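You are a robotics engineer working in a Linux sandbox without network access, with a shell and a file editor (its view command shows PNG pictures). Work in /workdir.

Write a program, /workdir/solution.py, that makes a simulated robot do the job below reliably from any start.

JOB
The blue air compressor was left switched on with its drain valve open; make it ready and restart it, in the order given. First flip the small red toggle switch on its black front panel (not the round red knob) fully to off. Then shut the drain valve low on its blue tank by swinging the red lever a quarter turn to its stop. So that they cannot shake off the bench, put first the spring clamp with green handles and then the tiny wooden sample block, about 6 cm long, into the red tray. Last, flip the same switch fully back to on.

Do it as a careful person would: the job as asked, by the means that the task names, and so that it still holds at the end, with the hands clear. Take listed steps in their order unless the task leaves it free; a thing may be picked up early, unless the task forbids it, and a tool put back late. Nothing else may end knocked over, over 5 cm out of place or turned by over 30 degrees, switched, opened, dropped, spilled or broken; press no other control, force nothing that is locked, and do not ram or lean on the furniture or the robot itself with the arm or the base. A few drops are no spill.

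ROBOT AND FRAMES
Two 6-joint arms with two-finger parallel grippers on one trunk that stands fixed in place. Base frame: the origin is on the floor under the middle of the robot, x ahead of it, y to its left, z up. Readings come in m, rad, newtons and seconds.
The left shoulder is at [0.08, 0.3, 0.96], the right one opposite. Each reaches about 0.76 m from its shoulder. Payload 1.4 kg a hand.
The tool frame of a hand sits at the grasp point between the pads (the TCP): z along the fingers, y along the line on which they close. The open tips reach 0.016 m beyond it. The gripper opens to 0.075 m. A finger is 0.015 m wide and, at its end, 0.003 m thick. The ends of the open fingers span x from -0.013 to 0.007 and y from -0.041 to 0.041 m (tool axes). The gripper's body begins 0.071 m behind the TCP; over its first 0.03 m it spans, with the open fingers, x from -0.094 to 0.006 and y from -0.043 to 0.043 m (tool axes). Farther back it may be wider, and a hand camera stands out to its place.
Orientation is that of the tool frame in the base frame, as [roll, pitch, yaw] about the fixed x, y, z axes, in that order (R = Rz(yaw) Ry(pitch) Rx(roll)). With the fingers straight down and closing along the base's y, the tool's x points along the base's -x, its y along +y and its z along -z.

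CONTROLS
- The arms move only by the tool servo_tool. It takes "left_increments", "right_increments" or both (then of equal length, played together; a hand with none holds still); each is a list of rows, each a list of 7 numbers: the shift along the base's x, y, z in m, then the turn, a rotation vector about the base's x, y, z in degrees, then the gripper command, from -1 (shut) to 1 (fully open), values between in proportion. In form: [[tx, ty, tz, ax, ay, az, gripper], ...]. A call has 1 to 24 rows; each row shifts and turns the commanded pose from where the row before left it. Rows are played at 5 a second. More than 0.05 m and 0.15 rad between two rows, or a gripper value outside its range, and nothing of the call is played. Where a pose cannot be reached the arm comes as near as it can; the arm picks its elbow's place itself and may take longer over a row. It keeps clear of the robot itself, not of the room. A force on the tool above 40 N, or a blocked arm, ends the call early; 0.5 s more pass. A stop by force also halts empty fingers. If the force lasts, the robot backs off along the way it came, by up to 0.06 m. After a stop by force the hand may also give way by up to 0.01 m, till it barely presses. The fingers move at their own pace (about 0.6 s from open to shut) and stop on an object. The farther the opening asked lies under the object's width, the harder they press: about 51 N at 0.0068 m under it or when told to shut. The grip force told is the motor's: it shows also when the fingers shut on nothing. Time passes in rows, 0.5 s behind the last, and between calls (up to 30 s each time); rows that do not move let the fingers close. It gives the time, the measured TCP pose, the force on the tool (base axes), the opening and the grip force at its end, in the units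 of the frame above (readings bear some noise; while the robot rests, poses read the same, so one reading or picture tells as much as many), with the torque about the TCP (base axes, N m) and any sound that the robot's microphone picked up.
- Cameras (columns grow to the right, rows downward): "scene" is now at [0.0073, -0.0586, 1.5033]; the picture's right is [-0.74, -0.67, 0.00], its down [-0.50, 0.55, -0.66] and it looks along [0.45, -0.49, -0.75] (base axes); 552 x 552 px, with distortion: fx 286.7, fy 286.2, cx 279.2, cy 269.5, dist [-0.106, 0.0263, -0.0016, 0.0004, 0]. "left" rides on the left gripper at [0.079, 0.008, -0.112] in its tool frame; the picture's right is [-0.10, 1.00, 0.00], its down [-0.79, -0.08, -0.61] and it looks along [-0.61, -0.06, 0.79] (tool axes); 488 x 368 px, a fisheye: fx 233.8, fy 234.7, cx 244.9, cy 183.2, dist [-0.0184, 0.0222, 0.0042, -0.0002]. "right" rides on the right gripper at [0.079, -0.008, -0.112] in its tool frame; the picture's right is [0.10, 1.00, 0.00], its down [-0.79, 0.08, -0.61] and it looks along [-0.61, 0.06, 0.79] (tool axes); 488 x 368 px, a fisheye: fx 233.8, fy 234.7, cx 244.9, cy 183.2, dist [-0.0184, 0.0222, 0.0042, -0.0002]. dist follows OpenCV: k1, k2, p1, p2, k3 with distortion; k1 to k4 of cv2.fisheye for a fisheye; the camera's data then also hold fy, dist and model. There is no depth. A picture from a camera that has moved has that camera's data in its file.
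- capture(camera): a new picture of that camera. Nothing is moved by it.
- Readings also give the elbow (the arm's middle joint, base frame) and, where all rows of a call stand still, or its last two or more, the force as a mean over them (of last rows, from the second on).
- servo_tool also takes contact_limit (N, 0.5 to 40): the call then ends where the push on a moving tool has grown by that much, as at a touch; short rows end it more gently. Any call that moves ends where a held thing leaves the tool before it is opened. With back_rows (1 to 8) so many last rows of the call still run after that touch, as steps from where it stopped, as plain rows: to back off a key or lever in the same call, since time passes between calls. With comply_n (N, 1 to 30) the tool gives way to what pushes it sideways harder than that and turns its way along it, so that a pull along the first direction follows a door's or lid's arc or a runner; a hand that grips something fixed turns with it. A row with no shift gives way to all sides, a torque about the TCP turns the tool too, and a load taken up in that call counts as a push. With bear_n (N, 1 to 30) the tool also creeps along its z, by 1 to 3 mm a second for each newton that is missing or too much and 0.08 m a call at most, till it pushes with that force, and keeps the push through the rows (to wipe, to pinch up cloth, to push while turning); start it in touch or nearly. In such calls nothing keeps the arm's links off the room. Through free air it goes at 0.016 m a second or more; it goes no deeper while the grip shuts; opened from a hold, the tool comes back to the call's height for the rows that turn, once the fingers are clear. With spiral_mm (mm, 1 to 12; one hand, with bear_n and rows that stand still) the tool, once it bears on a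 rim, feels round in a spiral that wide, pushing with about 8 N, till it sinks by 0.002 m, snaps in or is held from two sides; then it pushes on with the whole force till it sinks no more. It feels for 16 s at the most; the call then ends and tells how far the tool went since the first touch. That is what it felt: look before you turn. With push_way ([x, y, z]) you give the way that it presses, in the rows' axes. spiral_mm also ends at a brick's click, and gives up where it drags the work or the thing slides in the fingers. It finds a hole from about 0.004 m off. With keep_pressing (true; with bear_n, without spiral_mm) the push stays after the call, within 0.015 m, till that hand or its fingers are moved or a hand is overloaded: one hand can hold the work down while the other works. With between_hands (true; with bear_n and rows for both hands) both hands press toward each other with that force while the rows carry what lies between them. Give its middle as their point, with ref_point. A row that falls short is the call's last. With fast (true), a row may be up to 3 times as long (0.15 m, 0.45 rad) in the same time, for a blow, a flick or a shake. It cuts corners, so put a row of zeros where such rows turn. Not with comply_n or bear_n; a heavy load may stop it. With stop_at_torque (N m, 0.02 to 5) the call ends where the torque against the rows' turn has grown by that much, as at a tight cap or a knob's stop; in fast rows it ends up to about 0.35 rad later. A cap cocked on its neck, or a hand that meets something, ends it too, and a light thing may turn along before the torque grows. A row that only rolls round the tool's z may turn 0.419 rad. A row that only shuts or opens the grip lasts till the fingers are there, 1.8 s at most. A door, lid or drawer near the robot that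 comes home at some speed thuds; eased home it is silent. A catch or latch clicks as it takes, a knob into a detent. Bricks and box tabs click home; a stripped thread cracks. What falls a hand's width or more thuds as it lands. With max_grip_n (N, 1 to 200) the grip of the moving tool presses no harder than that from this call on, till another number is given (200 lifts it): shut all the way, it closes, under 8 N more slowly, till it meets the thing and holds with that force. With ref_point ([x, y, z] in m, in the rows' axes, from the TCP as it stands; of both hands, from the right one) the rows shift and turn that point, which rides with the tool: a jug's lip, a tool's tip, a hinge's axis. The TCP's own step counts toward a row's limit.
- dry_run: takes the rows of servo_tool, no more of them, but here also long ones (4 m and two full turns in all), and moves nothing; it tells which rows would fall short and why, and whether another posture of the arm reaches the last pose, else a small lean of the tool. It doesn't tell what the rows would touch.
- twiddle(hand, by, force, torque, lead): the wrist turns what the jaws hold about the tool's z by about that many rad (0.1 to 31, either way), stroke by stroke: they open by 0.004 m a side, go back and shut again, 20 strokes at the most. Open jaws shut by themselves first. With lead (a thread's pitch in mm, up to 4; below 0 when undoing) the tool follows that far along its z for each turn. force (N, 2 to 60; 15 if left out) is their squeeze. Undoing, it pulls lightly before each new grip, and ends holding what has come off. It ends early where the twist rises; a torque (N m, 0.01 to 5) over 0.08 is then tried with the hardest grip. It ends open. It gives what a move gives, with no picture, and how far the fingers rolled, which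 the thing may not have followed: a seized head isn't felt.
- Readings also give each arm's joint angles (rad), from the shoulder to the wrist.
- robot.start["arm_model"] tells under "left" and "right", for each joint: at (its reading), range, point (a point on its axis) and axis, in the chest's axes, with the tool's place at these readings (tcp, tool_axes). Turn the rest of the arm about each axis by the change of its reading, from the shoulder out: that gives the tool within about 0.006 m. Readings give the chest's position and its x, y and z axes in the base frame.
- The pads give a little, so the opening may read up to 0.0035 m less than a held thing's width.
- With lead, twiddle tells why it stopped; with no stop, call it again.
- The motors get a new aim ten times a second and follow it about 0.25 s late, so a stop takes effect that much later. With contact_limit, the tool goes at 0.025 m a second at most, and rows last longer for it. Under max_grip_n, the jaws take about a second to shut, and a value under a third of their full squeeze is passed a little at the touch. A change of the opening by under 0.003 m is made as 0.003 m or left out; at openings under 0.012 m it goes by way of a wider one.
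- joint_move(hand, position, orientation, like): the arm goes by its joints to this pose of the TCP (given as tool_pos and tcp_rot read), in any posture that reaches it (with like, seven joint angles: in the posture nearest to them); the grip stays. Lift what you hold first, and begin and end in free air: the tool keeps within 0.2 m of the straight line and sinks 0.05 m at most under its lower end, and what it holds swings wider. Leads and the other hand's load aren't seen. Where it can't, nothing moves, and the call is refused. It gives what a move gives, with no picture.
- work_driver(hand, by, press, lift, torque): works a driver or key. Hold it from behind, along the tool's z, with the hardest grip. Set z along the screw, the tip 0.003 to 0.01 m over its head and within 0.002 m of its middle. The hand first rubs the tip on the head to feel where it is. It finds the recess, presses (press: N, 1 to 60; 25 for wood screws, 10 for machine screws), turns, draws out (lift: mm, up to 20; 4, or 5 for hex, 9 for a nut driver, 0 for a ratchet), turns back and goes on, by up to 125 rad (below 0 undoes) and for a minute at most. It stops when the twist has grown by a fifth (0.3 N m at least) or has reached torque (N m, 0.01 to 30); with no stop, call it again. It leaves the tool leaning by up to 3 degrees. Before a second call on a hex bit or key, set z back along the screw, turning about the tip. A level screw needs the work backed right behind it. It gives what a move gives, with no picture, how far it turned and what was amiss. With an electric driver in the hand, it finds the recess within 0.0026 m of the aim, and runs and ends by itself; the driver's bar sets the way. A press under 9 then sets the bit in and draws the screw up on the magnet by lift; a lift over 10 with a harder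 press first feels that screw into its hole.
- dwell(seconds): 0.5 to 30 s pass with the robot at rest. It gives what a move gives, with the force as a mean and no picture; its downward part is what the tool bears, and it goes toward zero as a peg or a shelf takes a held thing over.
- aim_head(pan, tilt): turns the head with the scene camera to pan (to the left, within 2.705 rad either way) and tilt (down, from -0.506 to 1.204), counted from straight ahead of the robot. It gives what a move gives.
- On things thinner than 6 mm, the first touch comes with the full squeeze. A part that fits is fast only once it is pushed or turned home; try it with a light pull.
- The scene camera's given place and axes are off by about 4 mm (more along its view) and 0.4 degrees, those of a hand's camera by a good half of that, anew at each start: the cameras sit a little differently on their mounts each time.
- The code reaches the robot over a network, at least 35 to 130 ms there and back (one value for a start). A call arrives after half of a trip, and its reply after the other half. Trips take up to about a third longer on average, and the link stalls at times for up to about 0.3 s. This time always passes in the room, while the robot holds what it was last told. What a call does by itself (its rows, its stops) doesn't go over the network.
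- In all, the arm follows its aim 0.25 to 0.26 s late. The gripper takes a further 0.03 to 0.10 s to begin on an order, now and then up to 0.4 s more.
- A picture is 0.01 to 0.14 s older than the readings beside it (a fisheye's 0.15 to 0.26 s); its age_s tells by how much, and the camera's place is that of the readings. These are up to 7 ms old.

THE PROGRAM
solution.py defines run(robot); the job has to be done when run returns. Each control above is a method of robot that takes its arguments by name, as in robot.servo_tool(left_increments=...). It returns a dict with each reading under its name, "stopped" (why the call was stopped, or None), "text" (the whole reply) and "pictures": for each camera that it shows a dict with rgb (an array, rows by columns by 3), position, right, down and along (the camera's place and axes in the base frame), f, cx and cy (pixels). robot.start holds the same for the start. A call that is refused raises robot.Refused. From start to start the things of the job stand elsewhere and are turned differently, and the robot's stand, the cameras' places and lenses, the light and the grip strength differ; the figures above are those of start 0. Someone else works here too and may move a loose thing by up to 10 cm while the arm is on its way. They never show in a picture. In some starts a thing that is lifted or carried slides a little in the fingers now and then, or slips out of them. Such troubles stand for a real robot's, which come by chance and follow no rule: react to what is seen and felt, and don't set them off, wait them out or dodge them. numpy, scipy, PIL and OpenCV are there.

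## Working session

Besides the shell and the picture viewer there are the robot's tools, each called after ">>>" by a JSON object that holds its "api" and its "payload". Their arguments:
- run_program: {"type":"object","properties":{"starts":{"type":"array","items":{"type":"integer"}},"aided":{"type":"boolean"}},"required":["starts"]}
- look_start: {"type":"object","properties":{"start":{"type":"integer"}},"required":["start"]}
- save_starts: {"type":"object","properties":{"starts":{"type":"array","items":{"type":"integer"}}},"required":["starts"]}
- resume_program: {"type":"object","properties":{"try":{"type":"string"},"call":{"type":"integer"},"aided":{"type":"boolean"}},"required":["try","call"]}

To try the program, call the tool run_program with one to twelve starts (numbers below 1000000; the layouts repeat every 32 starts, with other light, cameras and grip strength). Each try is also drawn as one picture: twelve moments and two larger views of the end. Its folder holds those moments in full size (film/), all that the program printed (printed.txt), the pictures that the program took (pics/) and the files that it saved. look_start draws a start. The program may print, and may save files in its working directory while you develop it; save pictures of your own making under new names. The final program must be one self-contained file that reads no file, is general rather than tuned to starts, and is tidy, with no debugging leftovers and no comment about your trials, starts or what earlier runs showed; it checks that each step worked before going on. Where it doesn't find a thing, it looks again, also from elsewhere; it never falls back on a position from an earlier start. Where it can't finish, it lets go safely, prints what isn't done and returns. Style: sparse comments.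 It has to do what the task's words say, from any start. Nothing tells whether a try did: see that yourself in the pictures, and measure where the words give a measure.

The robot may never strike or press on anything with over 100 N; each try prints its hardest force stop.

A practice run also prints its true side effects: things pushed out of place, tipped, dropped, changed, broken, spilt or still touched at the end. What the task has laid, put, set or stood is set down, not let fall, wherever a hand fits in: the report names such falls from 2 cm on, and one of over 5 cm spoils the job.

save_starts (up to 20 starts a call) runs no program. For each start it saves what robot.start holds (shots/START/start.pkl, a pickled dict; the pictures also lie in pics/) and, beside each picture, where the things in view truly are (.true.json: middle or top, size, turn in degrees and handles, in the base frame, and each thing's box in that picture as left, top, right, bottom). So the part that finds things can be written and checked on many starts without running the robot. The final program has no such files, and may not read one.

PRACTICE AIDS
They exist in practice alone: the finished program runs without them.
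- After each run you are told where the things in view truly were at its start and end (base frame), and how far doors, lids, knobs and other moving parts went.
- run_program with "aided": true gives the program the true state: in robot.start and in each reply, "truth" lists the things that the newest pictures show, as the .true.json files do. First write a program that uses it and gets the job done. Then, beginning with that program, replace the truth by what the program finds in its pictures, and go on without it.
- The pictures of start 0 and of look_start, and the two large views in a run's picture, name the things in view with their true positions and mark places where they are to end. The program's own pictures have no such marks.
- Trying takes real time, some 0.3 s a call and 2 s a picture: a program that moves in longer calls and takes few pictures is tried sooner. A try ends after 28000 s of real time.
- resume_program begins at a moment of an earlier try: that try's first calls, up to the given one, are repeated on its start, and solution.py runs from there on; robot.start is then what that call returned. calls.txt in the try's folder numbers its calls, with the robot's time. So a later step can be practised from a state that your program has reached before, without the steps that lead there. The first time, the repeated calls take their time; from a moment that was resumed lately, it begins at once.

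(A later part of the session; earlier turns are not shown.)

```bash
cd /workdir; cat > sheet.py <<'E'
import pickle, numpy as np, cv2, json
for g in range(4):
    ims=[]
    for i in range(g*8,g*8+8):
        s=pickle.load(open(f'shots/{i}/start.pkl','rb'))
        im=s['pictures']['scene']['rgb'][:,:,::-1].copy()
        im=cv2.resize(im,(500,500))
        cv2.putText(im,str(i),(10,30),0,1,(0,0,255),2)
        ims.append(im)
    cv2.imwrite(f'pics/sheet{g}.png',np.vstack([np.hstack(ims[:4]),np.hstack(ims[4:])]))
for i in range(32):
    s=pickle.load(open(f'shots/{i}/start.pkl','rb'))
    T={}
    for c in ['scene','left','right']:
        for t in json.load(open(f'shots/{i}/pics/000_{c}.true.json'))['things']: T[t['name']]=t
    print(i,s['head pan, tilt'],s['left_tool_pos'],s['right_tool_pos'],s['chest position'],s['pictures']['scene']['rgb'].shape,s['pictures']['left']['rgb'].shape)
    for n,t in T.items():
        if 'vise' in n or 'drawer' in n: continue
        print('    ',n,{k:v for k,v in t.items() if k in('centre','size','yaw','axis','pivot','now','handles','shut_open')})
E
python3 sheet.py
```

```text
0 [-0.833, 0.845] [0.3974, 0.3003, 0.8851] [0.3079, -0.3002, 0.885] [0.0001, 0.0, 0.9599] (552, 552, 3) (368, 488, 3)
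     tank drain valve {'centre': [0.634, -0.621, 0.951], 'handles': [[0.634, -0.62, 0.964]], 'axis': [-0.71, 0.71, 0.0], 'pivot': [0.636, -0.622, 0.932], 'now': 90.0, 'shut_open': [0.0, 90.0]}
     spring clamp {'centre': [0.391, -0.35, 0.89], 'size': [0.149, 0.044, 0.02], 'yaw': 75.0}
     reject tray {'centre': [0.398, -0.603, 0.91], 'size': [0.24, 0.17, 0.06], 'yaw': 45.0}
     oak sample {'centre': [0.317, -0.47, 0.889], 'size': [0.06, 0.03, 0.019], 'yaw': 48.0}
     spring clamp handle {'centre': [0.432, -0.352, 0.89], 'handles': [[0.432, -0.415, 0.89]], 'axis': [0.0, 0.0, -1.0], 'pivot': [0.416, -0.344, 0.89], 'now': -0.0, 'shut_open': [0.0, 38.0]}
     newel block {'centre': [0.693, -0.269, 0.924], 'size': [0.16, 0.038, 0.089], 'yaw': -55.0}
     nailer magazine {'centre': [0.289, -0.714, 0.904], 'handles': [[0.35, -0.774, 0.906]], 'axis': [0.71, -0.71, 0.0], 'now': 0.0, 'shut_open': [0.0, 0.11]}
1 [0.244, 0.834] [0.3054, 0.3003, 0.8849] [0.3077, -0.2989, 0.8845] [-0.0001, -0.0001, 0.96] (552, 552, 3) (368, 488, 3)
     compressor switch {'centre': [0.731, 0.13, 1.064], 'handles': [[0.725, 0.13, 1.067]], 'axis': [0.0, 1.0, 0.0], 'pivot': [0.745, 0.13, 1.058], 'now': 24.0, 'shut_open': [-24.0, 24.0]}
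     tank drain valve {'centre': [0.737, 0.16, 0.951], 'handles': [[0.737, 0.16, 0.964]], 'axis': [-1.0, 0.0, 0.0], 'pivot': [0.74, 0.16, 0.932], 'now': 90.0, 'shut_open': [0.0, 90.0]}
     spring clamp {'centre': [0.504, 0.248, 0.89], 'size': [0.149, 0.044, 0.02], 'yaw': 156.0}
     reject tray {'centre': [0.558, 0.005, 0.91], 'size': [0.24, 0.17, 0.06], 'yaw': 90.0}
     oak sample {'centre': [0.386, 0.098, 0.889], 'size': [0.06, 0.03, 0.019], 'yaw': -127.0}
     nailer trigger {'centre': [0.494, -0.265, 0.906], 'handles': [[0.495, -0.258, 0.906]], 'axis': [0.0, -1.0, 0.0], 'now': -0.0, 'shut_open': [0.0, 0.006]}
     brad nailer {'centre': [0.537, -0.245, 0.906], 'size': [0.22, 0.226, 0.052], 'yaw': 90.0}
     nailer safety nose {'centre': [0.44, -0.142, 0.906], 'axis': [0.0, -1.0, 0.0], 'now': -0.0, 'shut_open': [0.0, 0.006]}
     spring clamp handle {'centre': [0.513, 0.287, 0.89], 'handles': [[0.575, 0.277, 0.89]], 'axis': [0.0, 0.0, -1.0], 'pivot': [0.502, 0.273, 0.89], 'now': -0.0, 'shut_open': [0.0, 38.0]}
     newel block {'centre': [0.53, 0.45, 0.924], 'size': [0.16, 0.038, 0.089], 'yaw': -10.0}
     nailer magazine {'centre': [0.56, -0.151, 0.904], 'handles': [[0.645, -0.15, 0.906]], 'axis': [1.0, 0.0, 0.0], 'now': 0.0, 'shut_open': [0.0, 0.11]}
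     niche back {'centre': [0.43, -0.6, 0.886], 'size': [0.24, 0.15, 0.012], 'yaw': -93.0}
     nailer magazine catch {'centre': [0.625, -0.136, 0.906], 'handles': [[0.64, -0.134, 0.906]], 'axis': [0.0, 0.0, -1.0], 'pivot': [0.618, -0.139, 0.906], 'now': -0.0, 'shut_open': [0.0, 14.0]}
2 [-0.105, 0.805] [0.3071, 0.2979, 0.8843] [0.3028, -0.3007, 0.8844] [-0.0001, -0.0001, 0.9599] (552, 552, 3) (368, 488, 3)
     compressor switch {'centre': [0.731, 0.03, 1.064], 'handles': [[0.725, 0.03, 1.067]], 'axis': [0.0, 1.0, 0.0], 'pivot': [0.745, 0.03, 1.058], 'now': 24.0, 'shut_open': [-24.0, 24.0]}
     tank drain valve {'centre': [0.737, 0.06, 0.951], 'handles': [[0.737, 0.06, 0.964]], 'axis': [-1.0, 0.0, 0.0], 'pivot': [0.74, 0.06, 0.932], 'now': 90.0, 'shut_open': [0.0, 90.0]}
     spring clamp {'centre': [0.493, 0.161, 0.89], 'size': [0.149, 0.044, 0.02], 'yaw': -113.0}
     reject tray {'centre': [0.558, -0.095, 0.91], 'size': [0.24, 0.17, 0.06], 'yaw': 90.0}
     oak sample {'centre': [0.409, -0.001, 0.889], 'size': [0.06, 0.03, 0.019], 'yaw': 176.0}
     nailer safety nose {'centre': [0.44, -0.242, 0.906], 'axis': [0.0, -1.0, 0.0], 'now': -0.0, 'shut_open': [0.0, 0.006]}
     spring clamp handle {'centre': [0.454, 0.168, 0.89], 'handles': [[0.463, 0.231, 0.89]], 'axis': [0.0, 0.0, -1.0], 'pivot': [0.468, 0.158, 0.89], 'now': -0.0, 'shut_open': [0.0, 38.0]}
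     brad nailer {'centre': [0.537, -0.345, 0.906], 'size': [0.22, 0.226, 0.052], 'yaw': 90.0}
     newel block {'centre': [0.53, 0.35, 0.924], 'size': [0.16, 0.038, 0.089], 'yaw': -10.0}
     nailer magazine {'centre': [0.56, -0.251, 0.904], 'handles': [[0.645, -0.25, 0.906]], 'axis': [1.0, 0.0, 0.0], 'now': 0.0, 'shut_open': [0.0, 0.11]}
     nailer magazine catch {'centre': [0.625, -0.236, 0.906], 'handles': [[0.64, -0.234, 0.906]], 'axis': [0.0, 0.0, -1.0], 'pivot': [0.618, -0.239, 0.906], 'now': -0.0, 'shut_open': [0.0, 14.0]}
     niche back {'centre': [0.43, -0.7, 0.886], 'size': [0.24, 0.15, 0.012], 'yaw': -93.0}
3 [-0.23, 0.935] [0.3074, 0.3002, 0.8853] [0.303, -0.2985, 0.8847] [0.0, 0.0002, 0.9601] (552, 552, 3) (368, 488, 3)
     compressor switch {'centre': [0.731, -0.02, 1.064], 'handles': [[0.725, -0.02, 1.067]], 'axis': [0.0, 1.0, 0.0], 'pivot': [0.745, -0.02, 1.058], 'now': 24.0, 'shut_open': [-24.0, 24.0]}
     tank drain valve {'centre': [0.737, 0.01, 0.951], 'handles': [[0.737, 0.01, 0.964]], 'axis': [-1.0, 0.0, 0.0], 'pivot': [0.74, 0.01, 0.932], 'now': 90.0, 'shut_open': [0.0, 90.0]}
     spring clamp {'centre': [0.485, 0.112, 0.89], 'size': [0.149, 0.044, 0.02], 'yaw': -172.0}
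     reject tray {'centre': [0.558, -0.145, 0.91], 'size': [0.24, 0.17, 0.06], 'yaw': 90.0}
     oak sample {'centre': [0.396, 0.01, 0.889], 'size': [0.06, 0.03, 0.019], 'yaw': -78.0}
     nailer safety nose {'centre': [0.44, -0.292, 0.906], 'axis': [0.0, -1.0, 0.0], 'now': -0.0, 'shut_open': [0.0, 0.006]}
     spring clamp handle {'centre': [0.471, 0.15, 0.89], 'handles': [[0.53, 0.174, 0.89]], 'axis': [0.0, 0.0, -1.0], 'pivot': [0.47, 0.132, 0.89], 'now': -0.0, 'shut_open': [0.0, 38.0]}
     newel block {'centre': [0.53, 0.3, 0.924], 'size': [0.16, 0.038, 0.089], 'yaw': -10.0}
     brad nailer {'centre': [0.537, -0.395, 0.906], 'size': [0.22, 0.226, 0.052], 'yaw': 90.0}
     nailer magazine {'centre': [0.56, -0.301, 0.904], 'handles': [[0.645, -0.3, 0.906]], 'axis': [1.0, 0.0, 0.0], 'now': 0.0, 'shut_open': [0.0, 0.11]}
4 [0.134, 0.859] [0.3088, 0.3015, 0.8857] [0.3056, -0.2998, 0.8845] [0.0, 0.0002, 0.96] (552, 552, 3) (368, 488, 3)
     compressor switch {'centre': [0.731, 0.08, 1.064], 'handles': [[0.725, 0.08, 1.067]], 'axis': [0.0, 1.0, 0.0], 'pivot': [0.745, 0.08, 1.058], 'now': 24.0, 'shut_open': [-24.0, 24.0]}
     tank drain valve {'centre': [0.737, 0.11, 0.951], 'handles': [[0.737, 0.11, 0.964]], 'axis': [-1.0, 0.0, 0.0], 'pivot': [0.74, 0.11, 0.932], 'now': 90.0, 'shut_open': [0.0, 90.0]}
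     spring clamp {'centre': [0.484, 0.176, 0.89], 'size': [0.149, 0.044, 0.02], 'yaw': -139.0}
     reject tray {'centre': [0.558, -0.045, 0.91], 'size': [0.24, 0.17, 0.06], 'yaw': 90.0}
     oak sample {'centre': [0.402, -0.033, 0.889], 'size': [0.06, 0.03, 0.019], 'yaw': -143.0}
     nailer safety nose {'centre': [0.44, -0.192, 0.906], 'axis': [0.0, -1.0, 0.0], 'now': -0.0, 'shut_open': [0.0, 0.006]}
     spring clamp handle {'centre': [0.451, 0.2, 0.89], 'handles': [[0.487, 0.252, 0.89]], 'axis': [0.0, 0.0, -1.0], 'pivot': [0.46, 0.184, 0.89], 'now': -0.0, 'shut_open': [0.0, 38.0]}
     nailer trigger {'centre': [0.494, -0.315, 0.906], 'handles': [[0.495, -0.308, 0.906]], 'axis': [0.0, -1.0, 0.0], 'now': -0.0, 'shut_open': [0.0, 0.006]}
     brad nailer {'centre': [0.537, -0.295, 0.906], 'size': [0.22, 0.226, 0.052], 'yaw': 90.0}
     newel block {'centre': [0.53, 0.4, 0.924], 'size': [0.16, 0.038, 0.089], 'yaw': -10.0}
     nailer magazine {'centre': [0.56, -0.201, 0.904], 'handles': [[0.645, -0.2, 0.906]], 'axis': [1.0, 0.0, 0.0], 'now': 0.0, 'shut_open': [0.0, 0.11]}
     nailer magazine catch {'centre': [0.625, -0.186, 0.906], 'handles': [[0.64, -0.184, 0.906]], 'axis': [0.0, 0.0, -1.0], 'pivot': [0.618, -0.189, 0.906], 'now': -0.0, 'shut_open': [0.0, 14.0]}
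     niche back {'centre': [0.43, -0.65, 0.886], 'size': [0.24, 0.15, 0.012], 'yaw': -93.0}
5 [0.251, 0.815] [0.2927, 0.3781, 0.8846] [0.3024, -0.3, 0.8842] [-0.0, 0.0001, 0.96] (552, 552, 3) (368, 488, 3)
     compressor switch {'centre': [0.731, 0.13, 1.064], 'handles': [[0.725, 0.13, 1.067]], 'axis': [0.0, 1.0, 0.0], 'pivot': [0.745, 0.13, 1.058], 'now': 24.0, 'shut_open': [-24.0, 24.0]}
     tank drain valve {'centre': [0.737, 0.16, 0.951], 'handles': [[0.737, 0.16, 0.964]], 'axis': [-1.0, 0.0, 0.0], 'pivot': [0.74, 0.16, 0.932], 'now': 90.0, 'shut_open': [0.0, 90.0]}
     spring clamp {'centre': [0.371, 0.266, 0.89], 'size': [0.149, 0.044, 0.02], 'yaw': -64.0}
     reject tray {'centre': [0.558, 0.005, 0.91], 'size': [0.24, 0.17, 0.06], 'yaw': 90.0}
     oak sample {'centre': [0.576, 0.171, 0.889], 'size': [0.06, 0.03, 0.019], 'yaw': 133.0}
     spring clamp handle {'centre': [0.339, 0.241, 0.89], 'handles': [[0.297, 0.289, 0.89]], 'axis': [0.0, 0.0, -1.0], 'pivot': [0.356, 0.245, 0.89], 'now': -0.0, 'shut_open': [0.0, 38.0]}
     nailer trigger {'centre': [0.494, -0.265, 0.906], 'handles': [[0.495, -0.258, 0.906]], 'axis': [0.0, -1.0, 0.0], 'now': -0.0, 'shut_open': [0.0, 0.006]}
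     brad nailer {'centre': [0.537, -0.245, 0.906], 'size': [0.22, 0.226, 0.052], 'yaw': 90.0}
     nailer safety nose {'centre': [0.44, -0.142, 0.906], 'axis': [0.0, -1.0, 0.0], 'now': -0.0, 'shut_open': [0.0, 0.006]}
     newel block {'centre': [0.53, 0.45, 0.924], 'size': [0.16, 0.038, 0.089], 'yaw': -10.0}
     nailer magazine {'centre': [0.56, -0.151, 0.904], 'handles': [[0.645, -0.15, 0.906]], 'axis': [1.0, 0.0, 0.0], 'now': 0.0, 'shut_open': [0.0, 0.11]}
     niche back {'centre': [0.43, -0.6, 0.886], 'size': [0.24, 0.15, 0.012], 'yaw': -93.0}
     nailer magazine catch {'centre': [0.625, -0.136, 0.906], 'handles': [[0.64, -0.134, 0.906]], 'axis': [0.0, 0.0, -1.0], 'pivot': [0.618, -0.139, 0.906], 'now': -0.0, 'shut_open': [0.0, 14.0]}
6 [0.061, 0.857] [0.3056, 0.3021, 1.0331] [0.2368, -0.463, 1.0348] [0.0, -0.0, 0.96] (552, 552, 3) (368, 488, 3)
     compressor switch {'centre': [0.681, 0.08, 1.064], 'handles': [[0.675, 0.08, 1.067]], 'axis': [0.0, 1.0, 0.0], 'pivot': [0.695, 0.08, 1.058], 'now': 24.0, 'shut_open': [-24.0, 24.0]}
     tank drain valve {'centre': [0.687, 0.11, 0.951], 'handles': [[0.687, 0.11, 0.964]], 'axis': [-1.0, 0.0, 0.0], 'pivot': [0.69, 0.11, 0.932], 'now': 90.0, 'shut_open': [0.0, 90.0]}
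     spring clamp {'centre': [0.528, 0.253, 0.89], 'size': [0.149, 0.044, 0.02], 'yaw': -39.0}
     reject tray {'centre': [0.508, -0.045, 0.91], 'size': [0.24, 0.17, 0.06], 'yaw': 90.0}
     oak sample {'centre': [0.38, -0.048, 0.889], 'size': [0.06, 0.03, 0.019], 'yaw': 57.0}
     newel block {'centre': [0.48, 0.4, 0.924], 'size': [0.16, 0.038, 0.089], 'yaw': -10.0}
     spring clamp handle {'centre': [0.51, 0.217, 0.89], 'handles': [[0.452, 0.243, 0.89]], 'axis': [0.0, 0.0, -1.0], 'pivot': [0.524, 0.228, 0.89], 'now': -0.0, 'shut_open': [0.0, 38.0]}
     niche back {'centre': [0.38, -0.65, 0.886], 'size': [0.24, 0.15, 0.012], 'yaw': -93.0}
     nailer trigger {'centre': [0.444, -0.315, 0.906], 'handles': [[0.445, -0.308, 0.906]], 'axis': [0.0, -1.0, 0.0], 'now': -0.0, 'shut_open': [0.0, 0.006]}
     brad nailer {'centre': [0.487, -0.295, 0.906], 'size': [0.22, 0.226, 0.052], 'yaw': 90.0}
     nailer safety nose {'centre': [0.39, -0.192, 0.906], 'axis': [0.0, -1.0, 0.0], 'now': -0.0, 'shut_open': [0.0, 0.006]}
     safety valve ring {'centre': [0.675, 0.27, 1.058], 'handles': [[0.656, 0.27, 1.058]], 'axis': [-1.0, 0.0, 0.0], 'now': -0.0, 'shut_open': [0.0, 0.008]}
     nailer magazine {'centre': [0.51, -0.201, 0.904], 'handles': [[0.595, -0.2, 0.906]], 'axis': [1.0, 0.0, 0.0], 'now': 0.0, 'shut_open': [0.0, 0.11]}
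     air regulator knob {'centre': [0.685, 0.17, 1.058], 'handles': [[0.678, 0.17, 1.058]], 'axis': [1.0, 0.0, 0.0], 'pivot': [0.695, 0.17, 1.058], 'now': 45.0, 'shut_open': [-90.0, 90.0]}
7 [0.656, 0.862] [0.3066, 0.2994, 0.8853] [0.3979, -0.3024, 0.8846] [-0.0, 0.0001, 0.9599] (552, 552, 3) (368, 488, 3)
     compressor switch {'centre': [0.637, 0.609, 1.064], 'handles': [[0.633, 0.605, 1.067]], 'axis': [-0.71, 0.71, 0.0], 'pivot': [0.647, 0.619, 1.058], 'now': 24.0, 'shut_open': [-24.0, 24.0]}
     tank drain valve {'centre': [0.621, 0.634, 0.951], 'handles': [[0.62, 0.634, 0.964]], 'axis': [-0.71, -0.71, 0.0], 'pivot': [0.622, 0.636, 0.932], 'now': 90.0, 'shut_open': [0.0, 90.0]}
     spring clamp {'centre': [0.385, 0.482, 0.89], 'size': [0.149, 0.044, 0.02], 'yaw': 44.0}
     reject tray {'centre': [0.603, 0.398, 0.91], 'size': [0.24, 0.17, 0.06], 'yaw': 135.0}
     oak sample {'centre': [0.468, 0.252, 0.889], 'size': [0.06, 0.03, 0.019], 'yaw': 141.0}
     spring clamp handle {'centre': [0.419, 0.459, 0.89], 'handles': [[0.386, 0.405, 0.89]], 'axis': [0.0, 0.0, -1.0], 'pivot': [0.409, 0.474, 0.89], 'now': -0.0, 'shut_open': [0.0, 38.0]}
     nailer safety nose {'centre': [0.624, 0.211, 0.906], 'axis': [0.71, -0.71, 0.0], 'now': -0.0, 'shut_open': [0.0, 0.006]}
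     newel block {'centre': [0.269, 0.693, 0.924], 'size': [0.16, 0.038, 0.089], 'yaw': 35.0}
     nailer magazine {'centre': [0.714, 0.289, 0.904], 'handles': [[0.774, 0.35, 0.906]], 'axis': [0.71, 0.71, 0.0], 'now': 0.0, 'shut_open': [0.0, 0.11]}
8 [-0.01, 0.906] [0.3029, 0.3017, 0.8897] [0.3057, -0.2983, 0.8841] [-0.0001, -0.0, 0.96] (552, 552, 3) (368, 488, 3)
     compressor switch {'centre': [0.731, -0.02, 1.064], 'handles': [[0.725, -0.02, 1.067]], 'axis': [0.0, 1.0, 0.0], 'pivot': [0.745, -0.02, 1.058], 'now': 24.0, 'shut_open': [-24.0, 24.0]}
     tank drain valve {'centre': [0.737, 0.01, 0.951], 'handles': [[0.737, 0.01, 0.964]], 'axis': [-1.0, 0.0, 0.0], 'pivot': [0.74, 0.01, 0.932], 'now': 90.0, 'shut_open': [0.0, 90.0]}
     spring clamp {'centre': [0.508, 0.181, 0.89], 'size': [0.149, 0.044, 0.02], 'yaw': -52.0}
     reject tray {'centre': [0.558, -0.145, 0.91], 'size': [0.24, 0.17, 0.06], 'yaw': 90.0}
     oak sample {'centre': [0.391, -0.085, 0.889], 'size': [0.06, 0.03, 0.019], 'yaw': -102.0}
     nailer safety nose {'centre': [0.44, -0.292, 0.906], 'axis': [0.0, -1.0, 0.0], 'now': -0.0, 'shut_open': [0.0, 0.006]}
     nailer trigger {'centre': [0.494, -0.415, 0.906], 'handles': [[0.495, -0.408, 0.906]], 'axis': [0.0, -1.0, 0.0], 'now': -0.0, 'shut_open': [0.0, 0.006]}
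     brad nailer {'centre': [0.537, -0.395, 0.906], 'size': [0.22, 0.226, 0.052], 'yaw': 90.0}
     newel block {'centre': [0.53, 0.3, 0.924], 'size': [0.16, 0.038, 0.089], 'yaw': -10.0}
     spring clamp handle {'centre': [0.482, 0.149, 0.89], 'handles': [[0.431, 0.187, 0.89]], 'axis': [0.0, 0.0, -1.0], 'pivot': [0.498, 0.157, 0.89], 'now': -0.0, 'shut_open': [0.0, 38.0]}
     nailer magazine {'centre': [0.56, -0.301, 0.904], 'handles': [[0.645, -0.3, 0.906]], 'axis': [1.0, 0.0, 0.0], 'now': 0.0, 'shut_open': [0.0, 0.11]}
     nailer magazine catch {'centre': [0.625, -0.286, 0.906], 'handles': [[0.64, -0.284, 0.906]], 'axis': [0.0, 0.0, -1.0], 'pivot': [0.618, -0.289, 0.906], 'now': -0.0, 'shut_open': [0.0, 14.0]}
9 [-0.328, 0.902] [0.3061, 0.3005, 0.8845] [0.3063, -0.3027, 0.8845] [-0.0, 0.0, 0.9601] (552, 552, 3) (368, 488, 3)
< truncated lines 114-277 >
... 'shut_open': [0.0, 38.0]}
     nailer magazine {'centre': [0.56, -0.251, 0.904], 'handles': [[0.645, -0.25, 0.906]], 'axis': [1.0, 0.0, 0.0], 'now': 0.0, 'shut_open': [0.0, 0.11]}
     nailer magazine catch {'centre': [0.625, -0.236, 0.906], 'handles': [[0.64, -0.234, 0.906]], 'axis': [0.0, 0.0, -1.0], 'pivot': [0.618, -0.239, 0.906], 'now': -0.0, 'shut_open': [0.0, 14.0]}
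     niche back {'centre': [0.43, -0.7, 0.886], 'size': [0.24, 0.15, 0.012], 'yaw': -93.0}
23 [-0.257, 0.799] [0.3065, 0.3, 0.8844] [0.306, -0.3023, 0.8842] [0.0002, -0.0, 0.9601] (552, 552, 3) (368, 488, 3)
     compressor switch {'centre': [0.731, -0.07, 1.064], 'handles': [[0.725, -0.07, 1.067]], 'axis': [0.0, 1.0, 0.0], 'pivot': [0.745, -0.07, 1.058], 'now': 24.0, 'shut_open': [-24.0, 24.0]}
     tank drain valve {'centre': [0.737, -0.04, 0.951], 'handles': [[0.737, -0.04, 0.964]], 'axis': [-1.0, 0.0, 0.0], 'pivot': [0.74, -0.04, 0.932], 'now': 90.0, 'shut_open': [0.0, 90.0]}
     spring clamp {'centre': [0.539, 0.054, 0.89], 'size': [0.149, 0.044, 0.02], 'yaw': -118.0}
     reject tray {'centre': [0.558, -0.195, 0.91], 'size': [0.24, 0.17, 0.06], 'yaw': 90.0}
     oak sample {'centre': [0.387, 0.019, 0.889], 'size': [0.06, 0.03, 0.019], 'yaw': -122.0}
     newel block {'centre': [0.53, 0.25, 0.924], 'size': [0.16, 0.038, 0.089], 'yaw': -10.0}
     brad nailer {'centre': [0.537, -0.445, 0.906], 'size': [0.22, 0.226, 0.052], 'yaw': 90.0}
     nailer magazine {'centre': [0.56, -0.351, 0.904], 'handles': [[0.645, -0.35, 0.906]], 'axis': [1.0, 0.0, 0.0], 'now': 0.0, 'shut_open': [0.0, 0.11]}
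     spring clamp handle {'centre': [0.5, 0.064, 0.89], 'handles': [[0.514, 0.126, 0.89]], 'axis': [0.0, 0.0, -1.0], 'pivot': [0.514, 0.053, 0.89], 'now': -0.0, 'shut_open': [0.0, 38.0]}
24 [-0.115, 0.857] [0.3056, 0.2977, 0.8854] [0.3027, -0.2982, 0.8849] [-0.0001, 0.0, 0.9601] (552, 552, 3) (368, 488, 3)
     compressor switch {'centre': [0.731, -0.07, 1.064], 'handles': [[0.725, -0.07, 1.067]], 'axis': [0.0, 1.0, 0.0], 'pivot': [0.745, -0.07, 1.058], 'now': 24.0, 'shut_open': [-24.0, 24.0]}
     tank drain valve {'centre': [0.737, -0.04, 0.951], 'handles': [[0.737, -0.04, 0.964]], 'axis': [-1.0, 0.0, 0.0], 'pivot': [0.74, -0.04, 0.932], 'now': 90.0, 'shut_open': [0.0, 90.0]}
     spring clamp {'centre': [0.447, 0.057, 0.89], 'size': [0.149, 0.044, 0.02], 'yaw': 43.0}
     reject tray {'centre': [0.558, -0.195, 0.91], 'size': [0.24, 0.17, 0.06], 'yaw': 90.0}
     oak sample {'centre': [0.418, -0.096, 0.889], 'size': [0.06, 0.03, 0.019], 'yaw': 26.0}
     newel block {'centre': [0.53, 0.25, 0.924], 'size': [0.16, 0.038, 0.089], 'yaw': -10.0}
     brad nailer {'centre': [0.537, -0.445, 0.906], 'size': [0.22, 0.226, 0.052], 'yaw': 90.0}
     nailer magazine {'centre': [0.56, -0.351, 0.904], 'handles': [[0.645, -0.35, 0.906]], 'axis': [1.0, 0.0, 0.0], 'now': 0.0, 'shut_open': [0.0, 0.11]}
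     spring clamp handle {'centre': [0.48, 0.034, 0.89], 'handles': [[0.446, -0.02, 0.89]], 'axis': [0.0, 0.0, -1.0], 'pivot': [0.471, 0.049, 0.89], 'now': -0.0, 'shut_open': [0.0, 38.0]}
25 [-0.15, 0.841] [0.3095, 0.2993, 0.8863] [0.3068, -0.2995, 0.8842] [-0.0001, 0.0003, 0.96] (552, 552, 3) (368, 488, 3)
     compressor switch {'centre': [0.731, 0.03, 1.064], 'handles': [[0.725, 0.03, 1.067]], 'axis': [0.0, 1.0, 0.0], 'pivot': [0.745, 0.03, 1.058], 'now': 24.0, 'shut_open': [-24.0, 24.0]}
     tank drain valve {'centre': [0.737, 0.06, 0.951], 'handles': [[0.737, 0.06, 0.964]], 'axis': [-1.0, 0.0, 0.0], 'pivot': [0.74, 0.06, 0.932], 'now': 90.0, 'shut_open': [0.0, 90.0]}
     spring clamp {'centre': [0.499, 0.142, 0.89], 'size': [0.149, 0.044, 0.02], 'yaw': -26.0}
     reject tray {'centre': [0.558, -0.095, 0.91], 'size': [0.24, 0.17, 0.06], 'yaw': 90.0}
     oak sample {'centre': [0.356, 0.04, 0.889], 'size': [0.06, 0.03, 0.019], 'yaw': 118.0}
     nailer safety nose {'centre': [0.44, -0.242, 0.906], 'axis': [0.0, -1.0, 0.0], 'now': -0.0, 'shut_open': [0.0, 0.006]}
     brad nailer {'centre': [0.537, -0.345, 0.906], 'size': [0.22, 0.226, 0.052], 'yaw': 90.0}
     newel block {'centre': [0.53, 0.35, 0.924], 'size': [0.16, 0.038, 0.089], 'yaw': -10.0}
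     nailer magazine {'centre': [0.56, -0.251, 0.904], 'handles': [[0.645, -0.25, 0.906]], 'axis': [1.0, 0.0, 0.0], 'now': 0.0, 'shut_open': [0.0, 0.11]}
     spring clamp handle {'centre': [0.489, 0.103, 0.89], 'handles': [[0.427, 0.115, 0.89]], 'axis': [0.0, 0.0, -1.0], 'pivot': [0.5, 0.117, 0.89], 'now': -0.0, 'shut_open': [0.0, 38.0]}
     nailer magazine catch {'centre': [0.625, -0.236, 0.906], 'handles': [[0.64, -0.234, 0.906]], 'axis': [0.0, 0.0, -1.0], 'pivot': [0.618, -0.239, 0.906], 'now': -0.0, 'shut_open': [0.0, 14.0]}
     niche back {'centre': [0.43, -0.7, 0.886], 'size': [0.24, 0.15, 0.012], 'yaw': -93.0}
26 [0.401, 0.682] [0.3067, 0.298, 0.8849] [0.3056, -0.3003, 0.884] [0.0, 0.0001, 0.96] (552, 552, 3) (368, 488, 3)
     compressor switch {'centre': [0.731, 0.13, 1.064], 'handles': [[0.725, 0.13, 1.067]], 'axis': [0.0, 1.0, 0.0], 'pivot': [0.745, 0.13, 1.058], 'now': 24.0, 'shut_open': [-24.0, 24.0]}
     tank drain valve {'centre': [0.737, 0.16, 0.951], 'handles': [[0.737, 0.16, 0.964]], 'axis': [-1.0, 0.0, 0.0], 'pivot': [0.74, 0.16, 0.932], 'now': 90.0, 'shut_open': [0.0, 90.0]}
     spring clamp {'centre': [0.446, 0.373, 0.89], 'size': [0.149, 0.044, 0.02], 'yaw': -5.0}
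     reject tray {'centre': [0.558, 0.005, 0.91], 'size': [0.24, 0.17, 0.06], 'yaw': 90.0}
     oak sample {'centre': [0.524, 0.211, 0.889], 'size': [0.06, 0.03, 0.019], 'yaw': 58.0}
     spring clamp handle {'centre': [0.451, 0.333, 0.89], 'handles': [[0.388, 0.322, 0.89]], 'axis': [0.0, 0.0, -1.0], 'pivot': [0.456, 0.35, 0.89], 'now': -0.0, 'shut_open': [0.0, 38.0]}
     nailer trigger {'centre': [0.494, -0.265, 0.906], 'handles': [[0.495, -0.258, 0.906]], 'axis': [0.0, -1.0, 0.0], 'now': -0.0, 'shut_open': [0.0, 0.006]}
     brad nailer {'centre': [0.537, -0.245, 0.906], 'size': [0.22, 0.226, 0.052], 'yaw': 90.0}
     nailer safety nose {'centre': [0.44, -0.142, 0.906], 'axis': [0.0, -1.0, 0.0], 'now': -0.0, 'shut_open': [0.0, 0.006]}
     newel block {'centre': [0.53, 0.45, 0.924], 'size': [0.16, 0.038, 0.089], 'yaw': -10.0}
     nailer magazine {'centre': [0.56, -0.151, 0.904], 'handles': [[0.645, -0.15, 0.906]], 'axis': [1.0, 0.0, 0.0], 'now': 0.0, 'shut_open': [0.0, 0.11]}
     niche back {'centre': [0.43, -0.6, 0.886], 'size': [0.24, 0.15, 0.012], 'yaw': -93.0}
     nailer magazine catch {'centre': [0.625, -0.136, 0.906], 'handles': [[0.64, -0.134, 0.906]], 'axis': [0.0, 0.0, -1.0], 'pivot': [0.618, -0.139, 0.906], 'now': -0.0, 'shut_open': [0.0, 14.0]}
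27 [-0.143, 0.792] [0.3061, 0.298, 0.8844] [0.3053, -0.3024, 0.8842] [0.0001, -0.0002, 0.9601] (552, 552, 3) (368, 488, 3)
     compressor switch {'centre': [0.731, -0.07, 1.064], 'handles': [[0.725, -0.07, 1.067]], 'axis': [0.0, 1.0, 0.0], 'pivot': [0.745, -0.07, 1.058], 'now': 24.0, 'shut_open': [-24.0, 24.0]}
     tank drain valve {'centre': [0.737, -0.04, 0.951], 'handles': [[0.737, -0.04, 0.964]], 'axis': [-1.0, 0.0, 0.0], 'pivot': [0.74, -0.04, 0.932], 'now': 90.0, 'shut_open': [0.0, 90.0]}
     spring clamp {'centre': [0.547, 0.1, 0.89], 'size': [0.149, 0.044, 0.02], 'yaw': 41.0}
     reject tray {'centre': [0.558, -0.195, 0.91], 'size': [0.24, 0.17, 0.06], 'yaw': 90.0}
     oak sample {'centre': [0.419, -0.149, 0.889], 'size': [0.06, 0.03, 0.019], 'yaw': 173.0}
     newel block {'centre': [0.53, 0.25, 0.924], 'size': [0.16, 0.038, 0.089], 'yaw': -10.0}
     brad nailer {'centre': [0.537, -0.445, 0.906], 'size': [0.22, 0.226, 0.052], 'yaw': 90.0}
     nailer magazine {'centre': [0.56, -0.351, 0.904], 'handles': [[0.645, -0.35, 0.906]], 'axis': [1.0, 0.0, 0.0], 'now': 0.0, 'shut_open': [0.0, 0.11]}
     spring clamp handle {'centre': [0.58, 0.076, 0.89], 'handles': [[0.544, 0.024, 0.89]], 'axis': [0.0, 0.0, -1.0], 'pivot': [0.571, 0.092, 0.89], 'now': -0.0, 'shut_open': [0.0, 38.0]}
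28 [0.058, 0.75] [0.3062, 0.298, 0.8851] [0.3061, -0.3001, 0.8846] [-0.0001, 0.0002, 0.96] (552, 552, 3) (368, 488, 3)
     compressor switch {'centre': [0.731, 0.03, 1.064], 'handles': [[0.725, 0.03, 1.067]], 'axis': [0.0, 1.0, 0.0], 'pivot': [0.745, 0.03, 1.058], 'now': 24.0, 'shut_open': [-24.0, 24.0]}
     tank drain valve {'centre': [0.737, 0.06, 0.951], 'handles': [[0.737, 0.06, 0.964]], 'axis': [-1.0, 0.0, 0.0], 'pivot': [0.74, 0.06, 0.932], 'now': 90.0, 'shut_open': [0.0, 90.0]}
     spring clamp {'centre': [0.556, 0.155, 0.89], 'size': [0.149, 0.044, 0.02], 'yaw': -62.0}
     reject tray {'centre': [0.558, -0.095, 0.91], 'size': [0.24, 0.17, 0.06], 'yaw': 90.0}
     oak sample {'centre': [0.37, -0.037, 0.889], 'size': [0.06, 0.03, 0.019], 'yaw': -44.0}
     nailer safety nose {'centre': [0.44, -0.242, 0.906], 'axis': [0.0, -1.0, 0.0], 'now': -0.0, 'shut_open': [0.0, 0.006]}
     nailer trigger {'centre': [0.494, -0.365, 0.906], 'handles': [[0.495, -0.358, 0.906]], 'axis': [0.0, -1.0, 0.0], 'now': -0.0, 'shut_open': [0.0, 0.006]}
     brad nailer {'centre': [0.537, -0.345, 0.906], 'size': [0.22, 0.226, 0.052], 'yaw': 90.0}
     newel block {'centre': [0.53, 0.35, 0.924], 'size': [0.16, 0.038, 0.089], 'yaw': -10.0}
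     nailer magazine {'centre': [0.56, -0.251, 0.904], 'handles': [[0.645, -0.25, 0.906]], 'axis': [1.0, 0.0, 0.0], 'now': 0.0, 'shut_open': [0.0, 0.11]}
     spring clamp handle {'centre': [0.525, 0.129, 0.89], 'handles': [[0.482, 0.176, 0.89]], 'axis': [0.0, 0.0, -1.0], 'pivot': [0.542, 0.134, 0.89], 'now': -0.0, 'shut_open': [0.0, 38.0]}
     nailer magazine catch {'centre': [0.625, -0.236, 0.906], 'handles': [[0.64, -0.234, 0.906]], 'axis': [0.0, 0.0, -1.0], 'pivot': [0.618, -0.239, 0.906], 'now': -0.0, 'shut_open': [0.0, 14.0]}
     niche back {'centre': [0.43, -0.7, 0.886], 'size': [0.24, 0.15, 0.012], 'yaw': -93.0}
29 [0.321, 0.726] [0.306, 0.3022, 0.8845] [0.3047, -0.3012, 0.8839] [0.0, 0.0001, 0.9601] (552, 552, 3) (368, 488, 3)
     compressor switch {'centre': [0.731, 0.13, 1.064], 'handles': [[0.725, 0.13, 1.067]], 'axis': [0.0, 1.0, 0.0], 'pivot': [0.745, 0.13, 1.058], 'now': 24.0, 'shut_open': [-24.0, 24.0]}
     tank drain valve {'centre': [0.737, 0.16, 0.951], 'handles': [[0.737, 0.16, 0.964]], 'axis': [-1.0, 0.0, 0.0], 'pivot': [0.74, 0.16, 0.932], 'now': 90.0, 'shut_open': [0.0, 90.0]}
     spring clamp {'centre': [0.545, 0.279, 0.89], 'size': [0.149, 0.044, 0.02], 'yaw': 81.0}
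     reject tray {'centre': [0.558, 0.005, 0.91], 'size': [0.24, 0.17, 0.06], 'yaw': 90.0}
     oak sample {'centre': [0.36, 0.147, 0.889], 'size': [0.06, 0.03, 0.019], 'yaw': 70.0}
     nailer trigger {'centre': [0.494, -0.265, 0.906], 'handles': [[0.495, -0.258, 0.906]], 'axis': [0.0, -1.0, 0.0], 'now': -0.0, 'shut_open': [0.0, 0.006]}
     brad nailer {'centre': [0.537, -0.245, 0.906], 'size': [0.22, 0.226, 0.052], 'yaw': 90.0}
     nailer safety nose {'centre': [0.44, -0.142, 0.906], 'axis': [0.0, -1.0, 0.0], 'now': -0.0, 'shut_open': [0.0, 0.006]}
     newel block {'centre': [0.53, 0.45, 0.924], 'size': [0.16, 0.038, 0.089], 'yaw': -10.0}
     spring clamp handle {'centre': [0.586, 0.281, 0.89], 'handles': [[0.592, 0.218, 0.89]], 'axis': [0.0, 0.0, -1.0], 'pivot': [0.569, 0.288, 0.89], 'now': -0.0, 'shut_open': [0.0, 38.0]}
     nailer magazine {'centre': [0.56, -0.151, 0.904], 'handles': [[0.645, -0.15, 0.906]], 'axis': [1.0, 0.0, 0.0], 'now': 0.0, 'shut_open': [0.0, 0.11]}
     niche back {'centre': [0.43, -0.6, 0.886], 'size': [0.24, 0.15, 0.012], 'yaw': -93.0}
     nailer magazine catch {'centre': [0.625, -0.136, 0.906], 'handles': [[0.64, -0.134, 0.906]], 'axis': [0.0, 0.0, -1.0], 'pivot': [0.618, -0.139, 0.906], 'now': -0.0, 'shut_open': [0.0, 14.0]}
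30 [0.033, 0.883] [0.3046, 0.3024, 0.8841] [0.3063, -0.3023, 0.8843] [-0.0, 0.0, 0.96] (552, 552, 3) (368, 488, 3)
     compressor switch {'centre': [0.731, -0.02, 1.064], 'handles': [[0.725, -0.02, 1.067]], 'axis': [0.0, 1.0, 0.0], 'pivot': [0.745, -0.02, 1.058], 'now': 24.0, 'shut_open': [-24.0, 24.0]}
     tank drain valve {'centre': [0.737, 0.01, 0.951], 'handles': [[0.737, 0.01, 0.964]], 'axis': [-1.0, 0.0, 0.0], 'pivot': [0.74, 0.01, 0.932], 'now': 90.0, 'shut_open': [0.0, 90.0]}
     spring clamp {'centre': [0.557, 0.177, 0.89], 'size': [0.149, 0.044, 0.02], 'yaw': -26.0}
     reject tray {'centre': [0.545, -0.132, 0.91], 'size': [0.24, 0.17, 0.06], 'yaw': 98.0}
     oak sample {'centre': [0.405, -0.158, 0.889], 'size': [0.06, 0.03, 0.019], 'yaw': 73.0}
     nailer safety nose {'centre': [0.44, -0.292, 0.906], 'axis': [0.0, -1.0, 0.0], 'now': -0.0, 'shut_open': [0.0, 0.006]}
     brad nailer {'centre': [0.537, -0.395, 0.906], 'size': [0.22, 0.226, 0.052], 'yaw': 90.0}
     newel block {'centre': [0.53, 0.3, 0.924], 'size': [0.16, 0.038, 0.089], 'yaw': -10.0}
     nailer magazine {'centre': [0.56, -0.301, 0.904], 'handles': [[0.645, -0.3, 0.906]], 'axis': [1.0, 0.0, 0.0], 'now': 0.0, 'shut_open': [0.0, 0.11]}
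     spring clamp handle {'centre': [0.547, 0.138, 0.89], 'handles': [[0.485, 0.151, 0.89]], 'axis': [0.0, 0.0, -1.0], 'pivot': [0.558, 0.152, 0.89], 'now': -0.0, 'shut_open': [0.0, 38.0]}
     nailer magazine catch {'centre': [0.625, -0.286, 0.906], 'handles': [[0.64, -0.284, 0.906]], 'axis': [0.0, 0.0, -1.0], 'pivot': [0.618, -0.289, 0.906], 'now': -0.0, 'shut_open': [0.0, 14.0]}
31 [-0.073, 0.71] [0.3061, 0.2982, 0.8856] [0.3083, -0.2983, 0.8847] [-0.0, 0.0001, 0.96] (552, 552, 3) (368, 488, 3)
     compressor switch {'centre': [0.731, -0.02, 1.064], 'handles': [[0.725, -0.02, 1.067]], 'axis': [0.0, 1.0, 0.0], 'pivot': [0.745, -0.02, 1.058], 'now': 24.0, 'shut_open': [-24.0, 24.0]}
     tank drain valve {'centre': [0.737, 0.01, 0.951], 'handles': [[0.737, 0.01, 0.964]], 'axis': [-1.0, 0.0, 0.0], 'pivot': [0.74, 0.01, 0.932], 'now': 90.0, 'shut_open': [0.0, 90.0]}
     spring clamp {'centre': [0.57, 0.161, 0.89], 'size': [0.149, 0.044, 0.02], 'yaw': -12.0}
     reject tray {'centre': [0.558, -0.145, 0.91], 'size': [0.24, 0.17, 0.06], 'yaw': 90.0}
     oak sample {'centre': [0.436, -0.105, 0.889], 'size': [0.06, 0.03, 0.019], 'yaw': -98.0}
     nailer safety nose {'centre': [0.44, -0.292, 0.906], 'axis': [0.0, -1.0, 0.0], 'now': -0.0, 'shut_open': [0.0, 0.006]}
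     brad nailer {'centre': [0.537, -0.395, 0.906], 'size': [0.22, 0.226, 0.052], 'yaw': 90.0}
     newel block {'centre': [0.53, 0.3, 0.924], 'size': [0.16, 0.038, 0.089], 'yaw': -10.0}
     nailer magazine {'centre': [0.56, -0.301, 0.904], 'handles': [[0.645, -0.3, 0.906]], 'axis': [1.0, 0.0, 0.0], 'now': 0.0, 'shut_open': [0.0, 0.11]}
     nailer magazine catch {'centre': [0.625, -0.286, 0.906], 'handles': [[0.64, -0.284, 0.906]], 'axis': [0.0, 0.0, -1.0], 'pivot': [0.618, -0.289, 0.906], 'now': -0.0, 'shut_open': [0.0, 14.0]}
     spring clamp handle {'centre': [0.571, 0.121, 0.89], 'handles': [[0.507, 0.117, 0.89]], 'axis': [0.0, 0.0, -1.0], 'pivot': [0.578, 0.137, 0.89], 'now': -0.0, 'shut_open': [0.0, 38.0]}
```

```bash
cd /workdir; cat > tab.py <<'E'
import pickle, numpy as np, json,sys
def truth(i):
    T={}
    for c in ['scene','left','right']:
        for t in json.load(open(f'shots/{i}/pics/000_{c}.true.json'))['things']: T[t['name']]=t
    return T
if __name__=='__main__':
  for i in range(32):
    s=pickle.load(open(f'shots/{i}/start.pkl','rb'))
    T=truth(i)
    def f(n):
        if n not in T: return '-'
        t=T[n]
        return '%.3f,%.3f@%s'%(t['centre'][0],t['centre'][1],t.get('yaw',t.get('axis')))
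    print(i,'V',f('tank drain valve'),'T',f('reject tray'),'C',f('spring clamp'),'B',f('oak sample'),'L',np.round(s['left_tool_pos'],2),'R',np.round(s['right_tool_pos'],2), round(s['pictures']['scene']['f']))
E
python3 tab.py
```

```text
0 V 0.634,-0.621@[-0.71, 0.71, 0.0] T 0.398,-0.603@45.0 C 0.391,-0.350@75.0 B 0.317,-0.470@48.0 L [0.4  0.3  0.89] R [ 0.31 -0.3   0.88] 287
1 V 0.737,0.160@[-1.0, 0.0, 0.0] T 0.558,0.005@90.0 C 0.504,0.248@156.0 B 0.386,0.098@-127.0 L [0.31 0.3  0.88] R [ 0.31 -0.3   0.88] 288
2 V 0.737,0.060@[-1.0, 0.0, 0.0] T 0.558,-0.095@90.0 C 0.493,0.161@-113.0 B 0.409,-0.001@176.0 L [0.31 0.3  0.88] R [ 0.3  -0.3   0.88] 261
3 V 0.737,0.010@[-1.0, 0.0, 0.0] T 0.558,-0.145@90.0 C 0.485,0.112@-172.0 B 0.396,0.010@-78.0 L [0.31 0.3  0.89] R [ 0.3  -0.3   0.88] 250
4 V 0.737,0.110@[-1.0, 0.0, 0.0] T 0.558,-0.045@90.0 C 0.484,0.176@-139.0 B 0.402,-0.033@-143.0 L [0.31 0.3  0.89] R [ 0.31 -0.3   0.88] 297
5 V 0.737,0.160@[-1.0, 0.0, 0.0] T 0.558,0.005@90.0 C 0.371,0.266@-64.0 B 0.576,0.171@133.0 L [0.29 0.38 0.88] R [ 0.3  -0.3   0.88] 262
6 V 0.687,0.110@[-1.0, 0.0, 0.0] T 0.508,-0.045@90.0 C 0.528,0.253@-39.0 B 0.380,-0.048@57.0 L [0.31 0.3  1.03] R [ 0.24 -0.46  1.03] 290
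7 V 0.621,0.634@[-0.71, -0.71, 0.0] T 0.603,0.398@135.0 C 0.385,0.482@44.0 B 0.468,0.252@141.0 L [0.31 0.3  0.89] R [ 0.4  -0.3   0.88] 245
8 V 0.737,0.010@[-1.0, 0.0, 0.0] T 0.558,-0.145@90.0 C 0.508,0.181@-52.0 B 0.391,-0.085@-102.0 L [0.3  0.3  0.89] R [ 0.31 -0.3   0.88] 304
9 V 0.737,-0.040@[-1.0, 0.0, 0.0] T 0.558,-0.195@90.0 C 0.495,0.056@-124.0 B 0.361,-0.164@-140.0 L [0.31 0.3  0.88] R [ 0.31 -0.3   0.88] 245
10 V 0.634,-0.621@[-0.71, 0.71, 0.0] T 0.398,-0.603@45.0 C 0.476,-0.359@40.0 B 0.304,-0.508@171.0 L [0.4  0.3  0.89] R [ 0.31 -0.3   0.88] 285
11 V 0.737,0.160@[-1.0, 0.0, 0.0] T 0.558,0.005@90.0 C 0.395,0.287@54.0 B 0.400,0.099@125.0 L [0.3  0.3  0.89] R [ 0.31 -0.3   0.88] 315
12 V 0.621,0.634@[-0.71, -0.71, 0.0] T 0.603,0.398@135.0 C 0.301,0.554@-138.0 B - L [0.31 0.3  0.89] R [ 0.4  -0.3   0.88] 320
13 V 0.737,-0.040@[-1.0, 0.0, 0.0] T 0.558,-0.195@90.0 C 0.390,0.114@62.0 B 0.434,-0.184@71.0 L [0.3  0.3  0.88] R [ 0.31 -0.3   0.88] 241
14 V 0.737,0.010@[-1.0, 0.0, 0.0] T 0.558,-0.145@90.0 C 0.491,0.130@14.0 B 0.392,0.046@-131.0 L [0.31 0.3  0.89] R [ 0.31 -0.3   0.88] 243
15 V 0.737,0.010@[-1.0, 0.0, 0.0] T 0.558,-0.145@90.0 C 0.470,0.168@-112.0 B 0.385,-0.052@-27.0 L [0.31 0.3  0.89] R [ 0.31 -0.3   0.88] 293
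16 V 0.687,-0.090@[-1.0, 0.0, 0.0] T 0.463,-0.272@0.0 C 0.463,-0.010@18.0 B 0.301,-0.164@65.0 L [0.24 0.46 1.03] R [ 0.24 -0.46  0.88] 256
17 V 0.550,0.705@[-0.71, -0.71, 0.0] T 0.532,0.469@135.0 C 0.250,0.494@-49.0 B 0.390,0.427@-120.0 L [0.31 0.3  0.89] R [ 0.4  -0.3   0.88] 311
18 V 0.687,0.060@[-1.0, 0.0, 0.0] T 0.508,-0.095@90.0 C 0.374,0.169@67.0 B 0.352,-0.025@-144.0 L [0.3  0.24 1.03] R [ 0.26 -0.48  1.03] 298
19 V 0.687,0.010@[-1.0, 0.0, 0.0] T 0.508,-0.145@90.0 C 0.456,0.108@47.0 B 0.335,-0.146@-42.0 L [0.31 0.3  1.03] R [ 0.24 -0.46  1.03] 318
20 V 0.737,0.160@[-1.0, 0.0, 0.0] T 0.558,0.005@90.0 C 0.366,0.176@-102.0 B 0.416,0.046@-142.0 L [0.29 0.38 0.88] R [ 0.31 -0.3   0.88] 302
21 V 0.687,0.010@[-1.0, 0.0, 0.0] T 0.508,-0.145@90.0 C 0.489,0.123@151.0 B 0.353,-0.149@-166.0 L [0.31 0.3  1.03] R [ 0.24 -0.46  1.03] 243
22 V 0.737,0.060@[-1.0, 0.0, 0.0] T 0.558,-0.095@90.0 C 0.470,0.172@70.0 B 0.411,0.042@-19.0 L [0.31 0.3  0.89] R [ 0.31 -0.3   0.88] 258
23 V 0.737,-0.040@[-1.0, 0.0, 0.0] T 0.558,-0.195@90.0 C 0.539,0.054@-118.0 B 0.387,0.019@-122.0 L [0.31 0.3  0.88] R [ 0.31 -0.3   0.88] 301
24 V 0.737,-0.040@[-1.0, 0.0, 0.0] T 0.558,-0.195@90.0 C 0.447,0.057@43.0 B 0.418,-0.096@26.0 L [0.31 0.3  0.89] R [ 0.3  -0.3   0.88] 287
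25 V 0.737,0.060@[-1.0, 0.0, 0.0] T 0.558,-0.095@90.0 C 0.499,0.142@-26.0 B 0.356,0.040@118.0 L [0.31 0.3  0.89] R [ 0.31 -0.3   0.88] 311
26 V 0.737,0.160@[-1.0, 0.0, 0.0] T 0.558,0.005@90.0 C 0.446,0.373@-5.0 B 0.524,0.211@58.0 L [0.31 0.3  0.88] R [ 0.31 -0.3   0.88] 259
27 V 0.737,-0.040@[-1.0, 0.0, 0.0] T 0.558,-0.195@90.0 C 0.547,0.100@41.0 B 0.419,-0.149@173.0 L [0.31 0.3  0.88] R [ 0.31 -0.3   0.88] 315
28 V 0.737,0.060@[-1.0, 0.0, 0.0] T 0.558,-0.095@90.0 C 0.556,0.155@-62.0 B 0.370,-0.037@-44.0 L [0.31 0.3  0.89] R [ 0.31 -0.3   0.88] 316
29 V 0.737,0.160@[-1.0, 0.0, 0.0] T 0.558,0.005@90.0 C 0.545,0.279@81.0 B 0.360,0.147@70.0 L [0.31 0.3  0.88] R [ 0.3  -0.3   0.88] 275
30 V 0.737,0.010@[-1.0, 0.0, 0.0] T 0.545,-0.132@98.0 C 0.557,0.177@-26.0 B 0.405,-0.158@73.0 L [0.3  0.3  0.88] R [ 0.31 -0.3   0.88] 314
31 V 0.737,0.010@[-1.0, 0.0, 0.0] T 0.558,-0.145@90.0 C 0.570,0.161@-12.0 B 0.436,-0.105@-98.0 L [0.31 0.3  0.89] R [ 0.31 -0.3   0.88] 306
```

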